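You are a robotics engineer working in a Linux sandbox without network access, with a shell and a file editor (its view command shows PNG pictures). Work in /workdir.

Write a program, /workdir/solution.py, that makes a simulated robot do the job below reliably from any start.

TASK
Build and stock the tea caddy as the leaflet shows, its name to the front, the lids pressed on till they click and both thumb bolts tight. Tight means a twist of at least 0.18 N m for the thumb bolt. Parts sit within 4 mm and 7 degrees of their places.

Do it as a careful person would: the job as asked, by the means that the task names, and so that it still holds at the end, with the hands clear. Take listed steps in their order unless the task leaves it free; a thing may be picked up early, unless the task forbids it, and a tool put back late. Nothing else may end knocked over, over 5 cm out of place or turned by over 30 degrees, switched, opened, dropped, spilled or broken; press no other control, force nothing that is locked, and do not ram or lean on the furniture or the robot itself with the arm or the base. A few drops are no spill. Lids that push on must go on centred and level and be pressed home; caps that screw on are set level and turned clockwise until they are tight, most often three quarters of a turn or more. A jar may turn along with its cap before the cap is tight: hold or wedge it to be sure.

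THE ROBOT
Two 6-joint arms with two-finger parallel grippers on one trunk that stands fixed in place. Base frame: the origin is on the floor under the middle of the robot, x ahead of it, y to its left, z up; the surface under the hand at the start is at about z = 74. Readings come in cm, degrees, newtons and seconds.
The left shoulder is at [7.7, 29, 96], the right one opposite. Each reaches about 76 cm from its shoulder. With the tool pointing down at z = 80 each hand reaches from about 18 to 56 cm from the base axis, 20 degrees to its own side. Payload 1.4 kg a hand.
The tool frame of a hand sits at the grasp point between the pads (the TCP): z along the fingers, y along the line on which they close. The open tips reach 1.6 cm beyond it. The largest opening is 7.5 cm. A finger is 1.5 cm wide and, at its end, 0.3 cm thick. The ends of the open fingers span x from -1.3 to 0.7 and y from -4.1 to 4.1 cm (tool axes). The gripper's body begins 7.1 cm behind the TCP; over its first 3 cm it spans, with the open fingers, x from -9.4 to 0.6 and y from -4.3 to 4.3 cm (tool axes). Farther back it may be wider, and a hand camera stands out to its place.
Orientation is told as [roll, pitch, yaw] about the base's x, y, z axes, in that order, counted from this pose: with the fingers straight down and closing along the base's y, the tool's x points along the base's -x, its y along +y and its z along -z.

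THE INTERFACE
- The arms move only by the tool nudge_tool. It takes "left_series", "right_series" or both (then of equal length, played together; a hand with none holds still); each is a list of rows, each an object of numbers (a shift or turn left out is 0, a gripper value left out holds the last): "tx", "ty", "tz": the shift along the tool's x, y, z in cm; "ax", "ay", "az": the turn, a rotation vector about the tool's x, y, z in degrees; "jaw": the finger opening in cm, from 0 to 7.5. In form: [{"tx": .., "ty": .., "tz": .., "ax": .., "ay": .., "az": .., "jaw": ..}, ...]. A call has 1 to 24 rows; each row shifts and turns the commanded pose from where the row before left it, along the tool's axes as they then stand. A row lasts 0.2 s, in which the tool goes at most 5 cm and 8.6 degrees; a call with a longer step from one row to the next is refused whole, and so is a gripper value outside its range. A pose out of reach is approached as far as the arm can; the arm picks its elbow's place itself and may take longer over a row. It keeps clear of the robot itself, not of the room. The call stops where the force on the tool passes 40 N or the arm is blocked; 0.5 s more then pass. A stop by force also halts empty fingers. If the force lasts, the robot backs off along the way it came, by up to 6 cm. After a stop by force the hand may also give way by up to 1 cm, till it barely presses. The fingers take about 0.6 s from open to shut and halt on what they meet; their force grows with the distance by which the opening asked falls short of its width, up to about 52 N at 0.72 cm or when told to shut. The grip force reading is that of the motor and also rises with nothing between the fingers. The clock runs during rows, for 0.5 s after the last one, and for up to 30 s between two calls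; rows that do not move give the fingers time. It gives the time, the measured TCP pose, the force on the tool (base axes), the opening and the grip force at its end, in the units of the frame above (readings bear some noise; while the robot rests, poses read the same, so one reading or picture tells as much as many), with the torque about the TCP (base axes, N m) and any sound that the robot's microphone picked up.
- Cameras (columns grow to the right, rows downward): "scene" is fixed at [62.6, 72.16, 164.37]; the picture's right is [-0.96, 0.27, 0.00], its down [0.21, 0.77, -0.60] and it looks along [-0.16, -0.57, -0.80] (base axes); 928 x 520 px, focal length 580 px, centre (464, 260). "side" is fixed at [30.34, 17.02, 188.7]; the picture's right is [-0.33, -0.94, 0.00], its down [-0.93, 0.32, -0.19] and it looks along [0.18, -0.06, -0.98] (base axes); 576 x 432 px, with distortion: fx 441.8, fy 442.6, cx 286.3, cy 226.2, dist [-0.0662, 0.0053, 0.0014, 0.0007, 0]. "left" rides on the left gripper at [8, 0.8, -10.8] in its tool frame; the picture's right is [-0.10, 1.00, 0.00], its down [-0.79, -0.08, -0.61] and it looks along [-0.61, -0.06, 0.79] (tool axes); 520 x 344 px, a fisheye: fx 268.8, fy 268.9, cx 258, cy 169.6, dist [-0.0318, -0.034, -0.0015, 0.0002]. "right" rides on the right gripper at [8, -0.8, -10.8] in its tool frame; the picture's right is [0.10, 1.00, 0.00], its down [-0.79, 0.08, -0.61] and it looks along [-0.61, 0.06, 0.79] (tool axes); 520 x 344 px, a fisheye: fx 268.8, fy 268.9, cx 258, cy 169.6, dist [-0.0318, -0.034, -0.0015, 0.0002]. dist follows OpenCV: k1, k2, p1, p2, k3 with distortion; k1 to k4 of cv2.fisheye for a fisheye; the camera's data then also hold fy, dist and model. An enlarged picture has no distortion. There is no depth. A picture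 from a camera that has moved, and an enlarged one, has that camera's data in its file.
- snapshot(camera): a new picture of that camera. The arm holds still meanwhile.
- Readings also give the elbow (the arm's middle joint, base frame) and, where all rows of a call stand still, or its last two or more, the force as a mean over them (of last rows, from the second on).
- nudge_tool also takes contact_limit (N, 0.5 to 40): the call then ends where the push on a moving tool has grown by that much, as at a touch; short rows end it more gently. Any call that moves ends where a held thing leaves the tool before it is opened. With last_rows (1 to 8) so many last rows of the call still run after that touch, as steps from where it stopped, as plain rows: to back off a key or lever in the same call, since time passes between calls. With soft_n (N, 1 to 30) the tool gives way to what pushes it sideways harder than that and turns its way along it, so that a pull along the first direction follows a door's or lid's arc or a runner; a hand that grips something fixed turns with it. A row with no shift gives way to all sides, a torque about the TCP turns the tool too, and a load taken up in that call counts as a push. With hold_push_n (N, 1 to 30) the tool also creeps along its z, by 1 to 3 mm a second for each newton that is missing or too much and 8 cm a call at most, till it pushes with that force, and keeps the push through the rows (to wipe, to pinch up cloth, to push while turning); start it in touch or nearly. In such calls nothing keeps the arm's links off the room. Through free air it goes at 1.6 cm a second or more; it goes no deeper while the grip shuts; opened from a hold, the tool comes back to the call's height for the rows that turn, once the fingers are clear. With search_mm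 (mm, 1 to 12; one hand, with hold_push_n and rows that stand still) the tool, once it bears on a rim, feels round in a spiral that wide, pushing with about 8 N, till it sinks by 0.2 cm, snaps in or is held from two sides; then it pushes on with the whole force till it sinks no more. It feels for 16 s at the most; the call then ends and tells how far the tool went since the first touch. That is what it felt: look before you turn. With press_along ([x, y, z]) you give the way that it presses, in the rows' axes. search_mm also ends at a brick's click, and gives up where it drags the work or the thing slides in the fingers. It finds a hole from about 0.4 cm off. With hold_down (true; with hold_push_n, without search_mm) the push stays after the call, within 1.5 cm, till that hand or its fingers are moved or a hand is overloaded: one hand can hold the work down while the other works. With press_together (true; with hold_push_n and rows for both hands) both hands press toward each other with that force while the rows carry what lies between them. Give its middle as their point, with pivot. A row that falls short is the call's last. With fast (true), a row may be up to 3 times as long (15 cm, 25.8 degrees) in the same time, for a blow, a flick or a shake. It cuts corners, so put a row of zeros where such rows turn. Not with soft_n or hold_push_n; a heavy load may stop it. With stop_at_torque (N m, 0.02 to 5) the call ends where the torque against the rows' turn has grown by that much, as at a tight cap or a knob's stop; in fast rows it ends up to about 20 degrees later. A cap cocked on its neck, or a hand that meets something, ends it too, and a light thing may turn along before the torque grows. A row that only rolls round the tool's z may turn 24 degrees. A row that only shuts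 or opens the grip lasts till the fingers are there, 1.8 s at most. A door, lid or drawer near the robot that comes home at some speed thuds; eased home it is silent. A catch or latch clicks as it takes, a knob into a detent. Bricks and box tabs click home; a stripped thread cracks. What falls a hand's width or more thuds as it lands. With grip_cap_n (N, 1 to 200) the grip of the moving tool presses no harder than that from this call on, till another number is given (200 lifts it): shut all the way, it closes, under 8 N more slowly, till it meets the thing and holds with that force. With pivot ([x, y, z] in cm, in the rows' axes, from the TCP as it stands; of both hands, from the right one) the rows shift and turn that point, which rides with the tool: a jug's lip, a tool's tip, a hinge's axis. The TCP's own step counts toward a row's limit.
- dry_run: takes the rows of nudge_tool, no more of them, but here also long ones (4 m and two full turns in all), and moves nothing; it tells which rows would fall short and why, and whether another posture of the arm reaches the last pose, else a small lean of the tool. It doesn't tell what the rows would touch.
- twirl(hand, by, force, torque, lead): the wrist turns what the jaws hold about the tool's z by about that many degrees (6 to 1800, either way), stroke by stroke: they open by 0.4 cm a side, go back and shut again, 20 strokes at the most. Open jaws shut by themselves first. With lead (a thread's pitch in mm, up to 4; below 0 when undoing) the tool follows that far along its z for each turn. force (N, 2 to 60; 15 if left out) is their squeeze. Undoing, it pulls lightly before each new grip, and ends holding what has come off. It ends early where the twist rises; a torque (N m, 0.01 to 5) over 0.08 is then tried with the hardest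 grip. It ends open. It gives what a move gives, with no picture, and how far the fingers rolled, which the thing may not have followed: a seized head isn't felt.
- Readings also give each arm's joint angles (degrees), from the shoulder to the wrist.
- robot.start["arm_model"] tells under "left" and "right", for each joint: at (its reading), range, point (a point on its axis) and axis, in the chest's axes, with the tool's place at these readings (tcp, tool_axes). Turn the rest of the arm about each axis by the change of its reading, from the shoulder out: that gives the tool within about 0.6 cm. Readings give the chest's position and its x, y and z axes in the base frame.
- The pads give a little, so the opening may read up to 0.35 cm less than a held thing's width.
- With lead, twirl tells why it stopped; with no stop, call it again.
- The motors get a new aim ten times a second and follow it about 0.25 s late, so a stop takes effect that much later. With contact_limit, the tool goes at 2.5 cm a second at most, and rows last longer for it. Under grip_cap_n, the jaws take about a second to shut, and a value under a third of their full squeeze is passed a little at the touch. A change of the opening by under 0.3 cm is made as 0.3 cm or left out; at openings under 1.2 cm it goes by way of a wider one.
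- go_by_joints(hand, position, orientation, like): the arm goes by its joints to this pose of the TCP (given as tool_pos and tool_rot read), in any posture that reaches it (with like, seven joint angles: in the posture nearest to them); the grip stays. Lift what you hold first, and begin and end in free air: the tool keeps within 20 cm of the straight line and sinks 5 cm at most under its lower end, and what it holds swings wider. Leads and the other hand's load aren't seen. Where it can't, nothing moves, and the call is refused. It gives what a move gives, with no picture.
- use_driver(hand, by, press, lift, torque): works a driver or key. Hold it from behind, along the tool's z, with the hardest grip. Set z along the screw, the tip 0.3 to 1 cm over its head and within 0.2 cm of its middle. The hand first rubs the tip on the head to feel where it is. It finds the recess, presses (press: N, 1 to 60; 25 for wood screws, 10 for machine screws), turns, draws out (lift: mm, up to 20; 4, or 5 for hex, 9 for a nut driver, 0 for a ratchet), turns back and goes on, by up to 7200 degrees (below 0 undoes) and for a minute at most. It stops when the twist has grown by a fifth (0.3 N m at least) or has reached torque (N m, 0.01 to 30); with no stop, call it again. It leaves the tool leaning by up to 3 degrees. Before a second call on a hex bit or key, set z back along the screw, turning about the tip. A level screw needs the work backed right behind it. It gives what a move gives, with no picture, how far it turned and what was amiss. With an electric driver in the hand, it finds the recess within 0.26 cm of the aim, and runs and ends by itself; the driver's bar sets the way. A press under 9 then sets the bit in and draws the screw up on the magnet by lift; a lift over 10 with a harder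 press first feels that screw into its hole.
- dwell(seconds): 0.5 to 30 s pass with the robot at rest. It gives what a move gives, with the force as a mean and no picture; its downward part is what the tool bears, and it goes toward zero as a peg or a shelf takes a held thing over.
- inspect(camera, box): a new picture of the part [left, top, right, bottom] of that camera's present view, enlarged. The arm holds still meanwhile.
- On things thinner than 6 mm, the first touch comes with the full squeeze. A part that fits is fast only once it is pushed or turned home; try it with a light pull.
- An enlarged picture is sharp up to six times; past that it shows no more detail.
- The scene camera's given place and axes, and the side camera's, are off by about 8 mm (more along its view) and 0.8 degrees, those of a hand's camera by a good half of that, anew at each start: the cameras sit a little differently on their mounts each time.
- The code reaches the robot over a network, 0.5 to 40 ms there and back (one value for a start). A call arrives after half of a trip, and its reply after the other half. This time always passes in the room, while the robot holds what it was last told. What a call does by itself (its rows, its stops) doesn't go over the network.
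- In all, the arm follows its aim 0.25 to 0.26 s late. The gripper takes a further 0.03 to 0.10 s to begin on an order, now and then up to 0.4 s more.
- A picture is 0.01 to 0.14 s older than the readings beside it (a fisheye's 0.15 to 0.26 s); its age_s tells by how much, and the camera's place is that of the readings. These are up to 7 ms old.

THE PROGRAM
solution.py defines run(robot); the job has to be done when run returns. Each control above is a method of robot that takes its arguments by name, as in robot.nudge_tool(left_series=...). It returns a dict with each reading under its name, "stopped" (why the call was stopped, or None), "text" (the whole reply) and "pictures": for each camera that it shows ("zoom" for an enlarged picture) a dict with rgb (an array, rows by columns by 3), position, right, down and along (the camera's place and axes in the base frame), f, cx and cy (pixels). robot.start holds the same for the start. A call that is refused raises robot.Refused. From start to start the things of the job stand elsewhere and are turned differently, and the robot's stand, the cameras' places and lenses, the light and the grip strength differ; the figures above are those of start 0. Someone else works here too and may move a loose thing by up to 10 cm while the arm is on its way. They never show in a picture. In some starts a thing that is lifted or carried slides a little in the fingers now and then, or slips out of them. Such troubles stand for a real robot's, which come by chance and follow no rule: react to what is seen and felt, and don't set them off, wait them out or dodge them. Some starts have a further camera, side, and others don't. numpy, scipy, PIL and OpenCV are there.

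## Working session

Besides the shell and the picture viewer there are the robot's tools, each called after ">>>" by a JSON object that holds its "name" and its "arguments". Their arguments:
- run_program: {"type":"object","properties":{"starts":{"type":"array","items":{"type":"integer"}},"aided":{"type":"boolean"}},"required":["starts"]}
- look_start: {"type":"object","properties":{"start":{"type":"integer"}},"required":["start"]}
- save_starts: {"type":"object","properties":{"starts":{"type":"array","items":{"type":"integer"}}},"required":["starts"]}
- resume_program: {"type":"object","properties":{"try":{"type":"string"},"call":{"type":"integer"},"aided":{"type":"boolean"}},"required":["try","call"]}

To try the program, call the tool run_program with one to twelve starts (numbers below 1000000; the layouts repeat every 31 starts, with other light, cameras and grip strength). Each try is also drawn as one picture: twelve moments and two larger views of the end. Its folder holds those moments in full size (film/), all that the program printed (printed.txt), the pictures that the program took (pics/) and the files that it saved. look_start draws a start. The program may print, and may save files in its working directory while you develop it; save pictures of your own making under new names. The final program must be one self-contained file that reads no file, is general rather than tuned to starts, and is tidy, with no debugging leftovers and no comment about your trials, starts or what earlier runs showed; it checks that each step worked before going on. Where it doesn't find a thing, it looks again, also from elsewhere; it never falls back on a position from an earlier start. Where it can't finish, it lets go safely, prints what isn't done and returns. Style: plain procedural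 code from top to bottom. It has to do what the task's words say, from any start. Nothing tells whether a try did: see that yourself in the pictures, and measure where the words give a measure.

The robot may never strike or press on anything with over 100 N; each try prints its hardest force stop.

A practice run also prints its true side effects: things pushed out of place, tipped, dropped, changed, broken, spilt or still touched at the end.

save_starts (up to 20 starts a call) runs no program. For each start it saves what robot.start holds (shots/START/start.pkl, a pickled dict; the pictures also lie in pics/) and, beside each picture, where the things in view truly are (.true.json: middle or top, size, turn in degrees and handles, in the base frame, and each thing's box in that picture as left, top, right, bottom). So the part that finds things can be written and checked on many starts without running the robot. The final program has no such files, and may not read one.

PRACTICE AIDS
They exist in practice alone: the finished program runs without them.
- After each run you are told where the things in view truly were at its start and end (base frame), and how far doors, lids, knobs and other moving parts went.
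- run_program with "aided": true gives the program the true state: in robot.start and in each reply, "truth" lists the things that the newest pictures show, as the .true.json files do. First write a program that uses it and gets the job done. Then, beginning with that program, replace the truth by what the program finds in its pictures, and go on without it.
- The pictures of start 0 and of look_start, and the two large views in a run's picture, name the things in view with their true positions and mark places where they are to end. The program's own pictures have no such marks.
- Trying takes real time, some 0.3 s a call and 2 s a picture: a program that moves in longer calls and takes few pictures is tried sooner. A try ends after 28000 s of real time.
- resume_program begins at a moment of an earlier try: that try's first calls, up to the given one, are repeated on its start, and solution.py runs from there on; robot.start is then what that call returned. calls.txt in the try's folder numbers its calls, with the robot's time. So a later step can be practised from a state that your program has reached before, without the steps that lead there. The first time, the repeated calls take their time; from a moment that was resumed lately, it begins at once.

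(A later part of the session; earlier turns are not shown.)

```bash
                                                    (front + grow, thick + 2 * grow), (back - grow, 0.3 + 2 * grow))]


def finger_shape(opening):
    sides, tip = [(i, i + 4) for i in range(4)], [(i, (i + 1) % 4) for i in range(4)]
    return shape([wedge(finger_section(a, opening, sign) + finger_section(b, opening, sign), "finger",
                        sides + (tip if a is FINGER[0] else []))
                  for sign in (-1, 1) for a, b in zip(FINGER[:3], FINGER[1:])])


def gripper_shape(opening):
    """The gripper, a little oversize, as something that hides other things."""
    solids = [wedge(finger_section(a, opening, sign, 0.12) + finger_section(b, opening, sign, 0.12), "unknown")
              for sign in (-1, 1) for a, b in ((FINGER[0], FINGER[2]), (FINGER[2], FINGER[4]))]
    return shape(solids + [block(-9.8, 1.2, -5, 5, -10.3, -5.9, "unknown", False),
                           block(-10, -0.6, -3.8, 3.8, -20, -10.3, "unknown", False),
                           block(6, 10, -2.8, 2.8, -13.5, -8.8, "unknown", False),
                           block(-1, 6, -1.4, 1.4, -13.5, -11.2, "unknown", False)])


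SHAPES = part_shapes()
LINKS = [shape([drum(radius, -radius, length + radius, "unknown", edges=False)])
         for radius, length in ((5.5, UPPER_ARM), (4.5, FOREARM), (4.5, WRIST))]


E
cat > c_vision.py <<'E'
# ---------------------------------------------------------------- pictures and edges

def white_of(rgb):
    """The colour of the table top, which fills much of a whole picture."""
    pixels = rgb[::4, ::4].reshape(-1, 3).astype(np.float32)
    level = pixels.sum(1)
    low, high = np.percentile(level, [65, 92])
    return np.median(pixels[(level >= low) & (level <= high)], axis=0) + 1


def given_pose(picture):
    u, _, vt = np.linalg.svd(np.c_[picture["right"], picture["down"], picture["along"]])
    return frame(picture["position"], u @ vt)


def make_view(picture, camera):
    light = cv2.GaussianBlur((picture["rgb"] / camera["white"]).astype(np.float32) ** 2, (0, 0), 0.7)
    return dict(camera=camera, light=light, image=np.sqrt(light), lens=picture.get("model"), dist=picture.get("dist"),
                focal=np.array([picture["f"], picture.get("fy", picture["f"])]),
                centre=np.array([picture["cx"], picture["cy"]]) - 0.5, slopes={})


def project(view, P):
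    T, k = view["camera"]["T"], view["dist"]
    Q = (np.asarray(P, float) - T[:3, 3]) @ T[:3, :3]
    if view["lens"] == "fisheye":
        r = np.maximum(np.hypot(Q[..., 0], Q[..., 1]), 1e-9)
        t = np.minimum(np.arctan2(r, Q[..., 2]), 1.35)
        s = t * t
        xy = Q[..., :2] * (t * (1 + s * (k[0] + s * (k[1] + s * (k[2] + s * k[3])))) / r)[..., None]
    else:
        xy = Q[..., :2] / np.maximum(Q[..., 2:], 1e-3)
        if k is not None:
            x, y = xy[..., 0], xy[..., 1]
            s = np.minimum(x * x + y * y, 3)
            g = 1 + s * (k[0] + s * (k[1] + s * k[4]))
            xy = np.stack([x * g + 2 * k[2] * x * y + k[3] * (s + 2 * x * x),
                           y * g + k[2] * (s + 2 * y * y) + 2 * k[3] * x * y], -1)
    return xy * view["focal"] + view["centre"]


def in_picture(view, uv, margin=3):
    height, width = view["image"].shape[:2]
    inside = ((uv > margin) & (uv < np.array([width, height]) - 1 - margin)).all(-1)
    return inside & (norm(uv - view["centre"]) < 0.48 * width - margin) if view["lens"] == "fisheye" else inside


def sample(image, uv):
    return cv2.remap(image, uv.astype(np.float32), None, cv2.INTER_LINEAR, borderMode=cv2.BORDER_REPLICATE)


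def first_hits(solid, eye, rays):
    """How far each ray goes to a convex solid (infinite if it misses), and the normal there."""
    along = solid["normals"] @ rays.T
    along[np.abs(along) < 1e-9] = 1e-9
    t = (solid["limits"] - solid["normals"] @ eye)[:, None] / along
    entries = np.where(along < 0, t, -1e9)
    enter, leave = entries.max(0), np.where(along > 0, t, 1e9).min(0)
    normal = solid["normals"][entries.argmax(0)]
    if solid["radius"]:
        e, flat = eye[:2] - solid["centre"], rays[:, :2]
        a, b = (flat ** 2).sum(1), flat @ e
        root = b * b - a * (e @ e - solid["radius"] ** 2)
        half = np.sqrt(np.maximum(root, 0))
        wall = (-b - half) / a
        leave = np.where(root > 0, np.minimum(leave, (-b + half) / a), -1e9)
        outward = np.c_[(e + flat * wall[:, None]) / solid["radius"], 0 * wall]
        normal, enter = np.where((wall > enter)[:, None], outward, normal), np.maximum(enter, wall)
    return np.where((enter < leave) & (enter > 0), enter, np.inf), normal


def cast(scene, eye, rays):
    """Depth, shaded colour and place in the scene's list of what each ray meets first."""
    depth = np.where(rays[:, 2] < -1e-3, (TABLE - eye[2]) / np.minimum(rays[:, 2], -1e-3), 1e4)
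    colour, owner = np.ones((len(rays), 3)), np.full(len(rays), -1)
    for number, thing in enumerate(scene):
        R, model = thing["T"][:3, :3], thing["shape"]
        origin, own = (eye - thing["T"][:3, 3]) @ R, rays @ R
        own[np.abs(own) < 1e-9] = 1e-9
        a, b = (model["low"] - 1e-3 - origin) / own, (model["high"] + 1e-3 - origin) / own
        near = np.flatnonzero(np.maximum(np.minimum(a, b).max(1), 0) < np.maximum(a, b).min(1))
        for solid in model["solids"] if len(near) else ():
            far, normal = first_hits(solid, origin, own[near])
            hit = far < depth[near]
            k = near[hit]
            depth[k], owner[k] = far[hit], number
            colour[k] = np.outer(0.7 + 0.3 * normal[hit] @ R[2], COLOUR[solid["colour"]])
    return depth, colour, owner


def outline(model, eye, gap):
    """Points on a shape's edges, with their directions, in the shape's frame."""
    points, ways, lines = [np.zeros((0, 3))], [np.zeros((0, 3))], list(model["lines"])
    for x, y, r, z0, z1 in model["rounds"]:
        a = np.linspace(0, 2 * np.pi, int(np.clip(6.3 * r / gap, 10, 90)), endpoint=False)
        for z in (z0, z1):
            points.append(np.c_[x + r * np.cos(a), y + r * np.sin(a), z + 0 * a])
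            ways.append(np.c_[-np.sin(a), np.cos(a), 0 * a])
        e = eye[:2] - (x, y)
        spread = np.arccos(min(1, r / max(norm(e), 1e-6)))
        for a in np.arctan2(e[1], e[0]) + np.array([-spread, spread]):
            lines.append([[x + r * np.cos(a), y + r * np.sin(a), z] for z in (z0, z1)])
    lines = np.array(lines)
    count = np.round(norm(lines[:, 1] - lines[:, 0]) / gap + 0.2).astype(int)
    k = np.repeat(np.arange(len(count)), count)
    t = (np.arange(len(k)) - np.repeat(np.cumsum(count) - count, count) + 0.5) / count[k]
    along = lines[k, 1] - lines[k, 0]
    return np.vstack(points + [lines[k, 0] + along * t[:, None]]), np.vstack(ways + [unit(along)])


def edges(view, things, scene):
    """The edges of these things that the view should show, with the step of colour across each."""
    eye, focal = view["camera"]["T"][:3, 3], view["focal"][0]
    parts = []
    for number, thing in enumerate(things):
        T, model = thing["T"], thing["shape"]
        origin = carry(inv(T), eye)
        far = max(norm(origin - (model["low"] + model["high"]) / 2), 10)
        points, ways = outline(model, origin, min(6 * far / focal, 1.0))
        parts.append((points, carry(T, points), ways @ T[:3, :3].T, np.full(len(points), number)))
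    local, P, ways, who = [np.concatenate(column) for column in zip(*parts)]
    far, rays = norm(P - eye), unit(P - eye)
    across = np.cross(rays, ways)
    k = np.flatnonzero(in_picture(view, project(view, P)) & (norm(across) > 0.25))
    k = k[cast(scene, eye, rays[k])[0] > far[k] - 0.05]
    pixel = unit(across[k]) / focal
    seen = cast(scene, eye, np.vstack([rays[k] + s * pixel for s in (-2.6, -0.7, 0.7, 2.6)]))[1].reshape(4, -1, 3)
    step, clutter = seen[2] - seen[1], norm(seen[0] - seen[1]) + norm(seen[3] - seen[2])
    keep = (norm(step) > 0.07) & np.isfinite(clutter)
    k, step, clutter, pixel = k[keep], step[keep], clutter[keep], pixel[keep]
    uv = project(view, P[k])
    normal = unit(project(view, P[k] + 0.01 * ways[k]) - uv)[:, ::-1] * (1, -1)
    normal *= np.sign((normal * (project(view, eye + rays[k] + pixel) - uv)).sum(1))[:, None]
    hue = step - 0.5 * step.mean(1, keepdims=True)
    weight = np.minimum(norm(step) / 0.5, 1) * norm(across[k]) * np.where(clutter > 0.3 * norm(step), 0.35, 1)
    return dict(local=local[k], who=who[k], uv=uv, normal=normal, weight=weight,
                probe=hue / (hue * step).sum(1)[:, None])


def match(view, found, span):
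    """The offset in pixels from each edge to the best fitting step in the picture, and how sure that is."""
    offsets, along = np.arange(-span - 2, span + 3), found["normal"][:, ::-1] * (1, -1)
    light = sum(sample(view["light"], (found["uv"] + s * along)[:, None] + offsets[:, None] * found["normal"][:, None])
                for s in (-1.7, 0, 1.7)) / 3
    light = light / (2 * np.sqrt(light).mean(1, keepdims=True) + 0.02)
    steps = ((light[:, 2:] - light[:, :-2]) * found["probe"][:, None]).sum(2)
    middle, offsets = steps[:, 1:-1], offsets[2:-2]
    peak = (middle >= steps[:, :-2]) & (middle > steps[:, 2:]) & (middle > 0.08)
    score = peak * np.minimum(middle, 0.6) * np.exp(-0.5 * (offsets / (0.6 * span + 0.5)) ** 2)
    i, j = np.arange(len(score)), score.argmax(1)
    a, b, c = steps[i, j], steps[i, j + 1], steps[i, j + 2]
    fine = np.clip(0.5 * (a - c) / np.minimum(a - 2 * b + c, -1e-6), -0.5, 0.5)
    return offsets[j] + fine, peak[i, j] * np.clip(b / 0.3, 0, 1)


def agreement(view, found, P, blur):
    """For each placing P of the edge points, how well the blurred picture bears them out (0 to 1)."""
    if blur not in view["slopes"]:
        image = cv2.GaussianBlur(view["image"], (0, 0), blur)
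        view["slopes"][blur] = [cv2.Sobel(image, cv2.CV_32F, a, 1 - a) * float(0.31 * np.hypot(blur, 1))
                                for a in (1, 0)]
    uv, normal = project(view, P), found["normal"]
    gx, gy = [np.einsum("snc,nc->sn", sample(g, uv), found["probe"].astype(np.float32)) for g in view["slopes"][blur]]
    across, along = gx * normal[:, 0] + gy * normal[:, 1], np.abs(gx * normal[:, 1] - gy * normal[:, 0])
    return np.clip((across - 0.7 * along) / 0.6, 0, 1) @ found["weight"] / found["weight"].sum()


def thinned(found, most):
    total = np.cumsum(found["weight"])
    k = np.unique(np.searchsorted(total, (np.arange(most) + 0.5) / most * total[-1]))
    return {name: column[k] for name, column in found.items()}


def edge_points(things, found):
    T = np.array([thing["T"] for thing in things])[found["who"]]
    return np.einsum("nij,nj->ni", T[:, :3, :3], found["local"]) + T[:, :3, 3]


E
cat > d_belief.py <<'E'
# ---------------------------------------------------------------- the filter: where everything is, and how surely

ARM_DOUBT = np.r_[[2.5] * 6, 0, [1.0] * 4, 0, [0.7] * 3, [0.7] * 3, [0.08] * 3, [0.5] * 3]
HAND_DOUBT = np.array([0.1, 0.1, 0.1, 0.22, 0.22, 0.22])


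def new_body(kind, local, on=None, size=6, **more):
    """Adds something with a pose to the filter. It rides on another body, or stands in the room."""
    first = len(STATE["drift"])
    STATE["cov"], STATE["drift"] = np.pad(STATE["cov"], (0, size)), np.pad(STATE["drift"], (0, size))
    body = dict(kind=kind, local=local, on=on, rows=slice(first, first + size), **more)
    STATE["bodies"].append(body)
    refresh()
    return body


def refresh():
    """Works out each body's pose in the room, and how that moves with the filter's numbers."""
    done = set()

    def update(body):
        if id(body) in done:
            return
        done.add(id(body))
        parent = body["on"]
        if parent:
            update(parent)
        if "errors" in body:
            body["local"] = true_pose(body["side"], body["q"], body["errors"])
        body["T"] = parent["T"] @ body["local"] if parent else body["local"]
        body["moves"] = parent["moves"].copy() if parent else np.zeros((6, len(STATE["drift"])))
        body["moves"][:, body["rows"]] = adjoint(body["T"]) @ body.get("effects", np.eye(6))

    for body in STATE["bodies"]:
        update(body)


def loosen(body, doubt, about=None):
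    """Adds doubt about a body's pose: shifts and turns in the axes of the pose about (its own if left out)."""
    A = np.diag(doubt) if about is None else adjoint(inv(body["T"]) @ about) * doubt
    STATE["cov"][body["rows"], body["rows"]] += A @ A.T


def put(body, T, on, doubt, about=None):
    """Forgets what was known of a body and sets it anew."""
    body["on"], body["local"] = on, inv(on["T"]) @ T if on else T
    STATE["cov"][body["rows"]] = 0
    STATE["cov"][:, body["rows"]] = 0
    refresh()
    loosen(body, doubt, about)


def sliding(shift, turn):
    """The doubt about something that stands on a level surface."""
    return np.array([shift, shift, 0, 0, 0, turn])


def advance(step):
    for body in STATE["bodies"]:
        if "errors" in body:
            body["errors"] = body["errors"] + step[body["rows"]]
        else:
            body["local"] = body["local"] @ screw(step[body["rows"]])
    STATE["drift"] = STATE["drift"] + step
    refresh()


def remember():
    return STATE["cov"].copy(), STATE["drift"], [dict(body) for body in STATE["bodies"]]


def recall(memory):
    STATE["cov"], STATE["drift"] = memory[0].copy(), memory[1]
    for body, copy in zip(STATE["bodies"], memory[2]):
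        body.update(copy)


def seek(view, things, scene):
    """Tries poses of the things (as one piece) against the camera, as far as the doubt goes, and takes the best."""
    found = edges(view, things, scene)
    if len(found["uv"]) < 10:
        return
    found = thinned(found, 160)
    P = edge_points(things, found)
    middle = P.mean(0)
    link = adjoint(frame(-middle)) @ (things[0]["moves"] - view["camera"]["moves"])
    values, axes = np.linalg.eigh(link @ STATE["cov"] @ link.T)
    sigmas = np.sqrt(np.maximum(values, 1e-10))
    random = np.random.default_rng(0)

    def placings(X):
        motion = (X * sigmas) @ axes.T
        turned = (P - middle) @ Rotation.from_rotvec(motion[:, 3:], degrees=True).as_matrix().transpose(0, 2, 1)
        return turned + middle + motion[:, None, :3]

    reach = np.sqrt((np.median(norm(project(view, placings(np.eye(6))) - project(view, P)), axis=1) ** 2).sum())
    X, width = 1.25 * random.normal(size=(2500, 6)), 0.5
    for _ in range(5):
        blur = int(np.clip(round(0.5 * width * reach), 1, 6))
        score = agreement(view, found, placings(X), blur) - 0.006 * (X ** 2).sum(1)
        best = X[np.argsort(-score)[:25]]
        X = np.vstack([best, np.repeat(best, 24, axis=0) + 0.6 * width * random.normal(size=(600, 6))])
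        width *= 0.62
    advance(STATE["cov"] @ link.T @ axes @ (best[0] / sigmas))


def fit(views, things, scene, spans=(6, 4, 3)):
    """Brings the models' edges onto the pictures' and updates the filter.

    Gives for each view and thing the weight of the edges that were borne out, and of all that should show.
    """
    size = len(STATE["drift"])
    tally, information = np.zeros((2, len(views), len(things))), np.zeros((size, size))
    for span in spans:
        matched = []
        for number, view in enumerate(views):
            found = edges(view, things, scene)
            if len(found["uv"]):
                matched.append((number, view, found, *match(view, found, span)))
        for _ in range(3):
            information, pull = np.zeros((size, size)), np.zeros(size)
            for number, view, found, offset, sure in matched:
                P, normal, who = edge_points(things, found), found["normal"], found["who"]
                uv = project(view, P)
                miss = offset - ((uv - found["uv"]) * normal).sum(1)
                slope = np.stack([((project(view, P + 0.01 * a) - uv) * normal).sum(1) * 100 for a in np.eye(3)], 1)
                noise = np.hypot(0.5, 0.025 * norm(slope))
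                weight = found["weight"] * sure / (2 * noise) ** 2
                weight = weight / (1 + (miss / np.maximum(1.3 * noise, span / 3)) ** 2) ** 2
                rows = np.c_[slope, np.radians(np.cross(P, slope))]
                for i in np.unique(who):
                    mine, link = who == i, things[i]["moves"] - view["camera"]["moves"]
                    information += link.T @ (rows[mine].T @ (rows[mine] * weight[mine, None])) @ link
                    pull += link.T @ (rows[mine].T @ (weight * miss)[mine])
                borne = found["weight"] * sure * (np.abs(miss) < 2.2 * noise)
                tally[:, number] = [np.bincount(who, w, len(things)) for w in (borne, found["weight"])]
            gain = np.linalg.solve(np.eye(size) + STATE["cov"] @ information, STATE["cov"])
            advance(gain @ (pull + information @ STATE["drift"]) - STATE["drift"])
    if information.any():
        STATE["cov"] = (gain + gain.T) / 2
    STATE["drift"] = np.zeros(size)
    return tally


def support(tally):
    return tally[0].sum() / max(tally[1].sum(), 1e-6)


def arm_bodies(hand):
    """The gripper and the arm's links, as things that can be in the way."""
    points = linkage(hand["on"]["q"])[0] * [1, SIDE[hand["side"]], 1]
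    bodies = [hand]
    for model, a, b in zip(LINKS, points, points[1:]):
        z = unit(b - a)
        x = unit(np.cross(z, [-a[1] + FOOT[1] * SIDE[hand["side"]], a[0] - FOOT[0], 0]))
        bodies.append(dict(T=frame(a, np.c_[x, np.cross(z, x), z]), shape=model))
    return bodies


def known(but=()):
    return [thing for thing in STATE["things"] if thing["known"] and not any(thing is other for other in but)]


def whole_scene(but=()):
    return known(but) + [body for hand in STATE["hands"].values() for body in arm_bodies(hand)]


def things_of(kind):
    return [thing for thing in STATE["things"] if thing["kind"] == kind]


def take_readings(reply):
    STATE["reply"] = reply
    for side, hand in STATE["hands"].items():
        roll, pitch, yaw = reply[side + "_tool_rot"]
        arm = hand["on"]
        arm["read"] = tool(reply[side + "_tool_pos"], yaw, -pitch, roll)
        q = inverse(arm["read"], side)
        if np.abs(q - arm["q"]).max() > 0.5:
            T = true_pose(side, q, arm["errors"])
            arm["effects"] = np.array([between(T, true_pose(side, q, arm["errors"] + 0.01 * a)) * 100
                                       for a in np.eye(len(ARM_DOUBT))]).T
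        hand["moved"] |= np.abs(q - arm["q"]).max() > 0.05
        arm["q"] = q
        if abs(reply[side + "_opening"] - hand["opening"]) > 0.03:
            hand["opening"] = reply[side + "_opening"]
            hand["shape"] = gripper_shape(hand["opening"])
    refresh()


def set_up(robot):
    STATE.clear()
    STATE.update(robot=robot, bodies=[], things=[], hands={}, cameras={}, cov=np.zeros((0, 0)), drift=np.zeros(0))
    for side in SIDE:
        size = len(ARM_DOUBT)
        arm = new_body("arm", np.eye(4), size=size, side=side, q=np.zeros(6), errors=np.zeros(size),
                       effects=np.zeros((6, size)))
        loosen(arm, ARM_DOUBT)
        STATE["hands"][side] = new_body("hand", np.eye(4), arm, side=side, opening=-1, moved=True, holds=None)
    take_readings(robot.start)
    for hand in STATE["hands"].values():
        hand.update(aim=hand["on"]["read"], adrift=True)
    for name, picture in robot.start["pictures"].items():
        hand = STATE["hands"].get(name)
        camera = new_body("camera", inv(hand["T"]) @ given_pose(picture) if hand else given_pose(picture), hand,
                          white=white_of(picture["rgb"]), placed=False)
        loosen(camera, np.repeat([0.45, 0.35] if hand else [0.9, 0.8], 3) * [1, 1, 1 if hand else 1.6, 1, 1, 1])
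        camera["whole"] = make_view(picture, camera)
        STATE["cameras"][name] = camera
    counts = {"short divider": 3, "lid": 3, "post": 2, "bolt": 2}
    for kind, model in SHAPES.items():
        for _ in range(counts.get(kind, 1)):
            STATE["things"].append(new_body(kind, np.eye(4), shape=model, known=False))


def take_view(name, focus=None):
    """A new picture; with focus (some points), an enlarged one of these, or None if they are out of sight."""
    robot, camera, hand = STATE["robot"], STATE["cameras"][name], STATE["hands"].get(name)
    if hand and hand["moved"]:
        put(hand, hand["on"]["T"], hand["on"], HAND_DOUBT)
        hand["moved"] = False
    if focus is None:
        camera["whole"] = make_view(robot.snapshot(camera=name)["pictures"][name], camera)
        return camera["whole"]
    uv = project(camera["whole"], focus)
    if not in_picture(camera["whole"], uv.mean(0), 12):
        return None
    middle, half = (uv.min(0) + uv.max(0)) / 2, np.maximum(np.ptp(uv, axis=0) / 2 + 6, 40)
    size = camera["whole"]["image"].shape[1::-1]
    box = np.r_[np.maximum(middle - half, 0), np.minimum(middle + half, size)]
    return make_view(robot.inspect(camera=name, box=[int(v) for v in box])["pictures"]["zoom"], camera)


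E
cat > e_motion.py <<'E'
# ---------------------------------------------------------------- moving the arms

# How far each joint's command has to lead before friction lets the joint follow.
FRICTION = np.array([0.22, 0.85, 0.52, 0.35, 0.36, 0.3])


def rows_through(start, poses):
    rows = []
    for pose in poses:
        step = between(start, pose)
        count = int(max(1, np.ceil(norm(step[:3]) / 4.9), np.ceil(norm(step[3:]) / 8.4)))
        for i in range(count):
            shift = rot(step[3:] * i / count).T @ step[:3]
            rows.append(dict(zip(("tx", "ty", "tz", "ax", "ay", "az"), map(float, np.r_[shift, step[3:]] / count))))
        start = pose
    return rows


def send(hand, poses, jaw=None, **options):
    """Commands the poses, a row each. False if the arm was stopped or fell short."""
    rows = rows_through(hand["aim"], poses)
    if jaw is not None:
        rows[0]["jaw"] = float(np.clip(jaw, 0, 7.5))
    hand["aim"] = poses[-1]
    for first in range(0, len(rows), 24):
        reply = STATE["robot"].nudge_tool(**{hand["side"] + "_series": rows[first:first + 24]}, **options)
        take_readings(reply)
        if reply["stopped"] or "out of reach" in reply["text"]:
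            hand.update(aim=hand["on"]["read"], adrift=True)
            return False
    return True


def drive(hand, path, touching=False, jaw=None, **options):
    """Takes the hand through these true poses, leading each joint by its friction.

    Unless it is touching something, where the joints come to rest also tells where the command really lies.
    """
    side, arm = hand["side"], hand["on"]
    q = start = arm["q"]
    lead, way, poses = inverse(hand["aim"], side) - q, np.zeros(6), []
    for T in path:
        target = np.clip(joints_for(hand, T), LOWEST, HIGHEST)
        moving = np.abs(target - q) > 0.025
        way = np.where(moving, np.sign(target - q), way)
        lead, q = np.where(moving, way * FRICTION, lead), np.where(moving, target, q)
        poses.append(forward(np.clip(q + lead, LOWEST - 0.9, HIGHEST + 0.9), side))
    if not send(hand, poses + poses[-1:], jaw, **options):
        return False
    if touching:
        return True
    if norm(hand["T"][:3, 3] - path[-1][:3, 3]) > 1.5 and not hand["adrift"]:
        return False
    slid = (np.abs(arm["q"] - start) > 0.06) & (way != 0)
    hand["aim"] = forward(np.where(slid, arm["q"] + way * FRICTION, inverse(hand["aim"], side)), side)
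    hand["adrift"] &= not slid.all()
    return True


def line(A, B, step=1.0, turn=4.0):
    """Poses on the straight way from A to B."""
    motion = between(A, B)
    count = int(max(1, np.ceil(norm(motion[:3]) / step), np.ceil(norm(motion[3:]) / turn)))
    return [A @ screw(motion * (i + 1) / count) for i in range(count)]


def settle(hand, T, points=((0, 0, 0),), within=0.08, tries=4):
    """Corrects the hand till these points (in its frame) are where they would be with the hand at T."""
    for _ in range(tries):
        miss = carry(hand["T"], points) - carry(T, points)
        if norm(miss * [1, 1, 0.4]).max() < within:
            return True
        drive(hand, line(hand["T"], T))
    return norm((carry(hand["T"], points) - carry(T, points)) * [1, 1, 0.4]).max() < within


def set_jaw(hand, opening, **options):
    send(hand, [hand["aim"]], opening, **options)


def swing(hand, A, B, step=3.5):
    """Poses from A to B on an arc round the arm's foot, easing in and out."""
    foot, ends = FOOT * [1, SIDE[hand["side"]], 0], []
    for T in (A, B):
        out, (yaw, tilt, roll) = T[:3, 3] - foot, tool_angles(T)
        ends.append(np.array([norm(out[:2]), heading(out), out[2], wrap(yaw - heading(out)), tilt, roll]))
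    change = ends[1] - ends[0]
    length = norm([change[0], np.radians(change[1]) * max(ends[0][0], ends[1][0]), change[2]])
    count = int(max(length / step, norm([change[1] + change[3], change[4], change[5]]) / 6.5)) + 3
    speed = np.minimum(np.minimum(np.arange(count), np.arange(count)[::-1]) + 0.6, 2)
    poses = []
    for part in np.cumsum(speed) / speed.sum():
        radius, turn, z, yaw, tilt, roll = ends[0] + part * change
        poses.append(tool(foot + rot([0, 0, turn]) @ [radius, 0, z], turn + yaw, tilt, roll))
    return poses


E
cat > ../build.sh <<'E'
#!/bin/bash
# build.sh [dev file]: joins the parts into solution.py
cd /workdir; cat src/[a-w]_*.py > core.py
if [ -n "$1" ]; then cat core.py src/x_dev.py "$1" > solution.py; else cp core.py solution.py; fi
E
chmod +x ../build.sh
cat > x_dev.py <<'E'

import pickle, time, os
cv2.setNumThreads(1)
np.set_printoptions(precision=2, suppress=True, linewidth=190)
LOG = []
E
cat > ../e1.py <<'E'
def run(robot):
    t0=time.time(); set_up(robot); P=[]
    def grab(names):
        for n in names:
            if n in STATE['cameras']:
                p=dict(robot.snapshot(camera=n)['pictures'][n]); p.update(cam=n,read={k:v for k,v in STATE['reply'].items() if k not in('pictures','text','truth','arm_model')}); P.append(p)
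    for k,(p,yaw,tilt) in enumerate((((22,44,104),15,15),((30,36,102),-50,33),((33,17,98),-15,5),((38,38,96),20,15))):
        for s,h in STATE['hands'].items():
            T=tool(np.array(p)*[1,SIDE[s],1],yaw*SIDE[s],tilt)
            ok=drive(h,swing(h,h['T'],T)); print(s,ok,between(h['T'],T),h['on']['q'].round(),STATE['reply']['stopped'])
        grab(['left','right']+(['scene','side'] if k<2 else []))
    pickle.dump(P,open('pics.pkl','wb')); print('real',t0%10000,time.time()%10000,STATE['reply']['time'])
E
cd ..; ./build.sh e1.py; OMP_NUM_THREADS=1 python3 - <<'E'
from solution import *
import kin
for s in SIDE:
    q=np.array([10,30,70,40,60,-50.]); print(np.abs(forward(q,s)-kin.fk(q,s)).max(), inverse(forward(q,s),s))
    for p,yaw,tilt in (((22,44,104),15,15),((30,36,102),-50,33),((33,17,98),-15,5),((38,38,96),20,15)):
        print(inverse(tool(np.array(p)*[1,SIDE[s],1],yaw*SIDE[s],tilt),s))
print(tool_angles(tool([1,2,3],20,30,5)))
st=pickle.load(open('shots/0/start.pkl','rb'))
class R: start=st
set_up(R); print(STATE['hands']['left']['T'],kin.read_pose(st,'left'),STATE['cameras']['left']['local'])
E
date
```

```text
3.552713678800501e-15 [ 10.  30.  70.  40.  60. -50.]
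[-41.25 -14.89 102.82  78.55  83.43 -25.47]
[-26.2  -11.3  106.48  76.01  58.07 -73.68]
[24.76 10.91 91.95 72.21 90.85  9.72]
[-14.03   8.41  99.37  57.3   91.54   5.77]
3.552713678800501e-15 [ 10.  30.  70.  40.  60. -50.]
[-41.25 -14.89 102.82  78.55  83.43 -25.47]
[-26.2  -11.3  106.48  76.01  58.07 -73.68]
[24.76 10.91 91.95 72.21 90.85  9.72]
[-14.03   8.41  99.37  57.3   91.54   5.77]
(np.float64(19.999999999999996), np.float64(29.999999999999993), np.float64(4.999999999999999))
[[-1.    0.01 -0.   30.33]
 [ 0.01  1.   -0.01 13.55]
 [ 0.   -0.01 -1.   99.55]
 [ 0.    0.    0.    1.  ]] [[-1.    0.01 -0.   30.33]
 [ 0.01  1.   -0.01 13.55]
 [ 0.   -0.01 -1.   99.55]
 [ 0.    0.    0.    1.  ]] [[ -0.1   -0.79  -0.61   7.99]
 [  1.    -0.08  -0.06   0.66]
 [  0.    -0.61   0.79 -10.78]
 [  0.     0.     0.     1.  ]]
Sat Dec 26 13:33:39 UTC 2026
```

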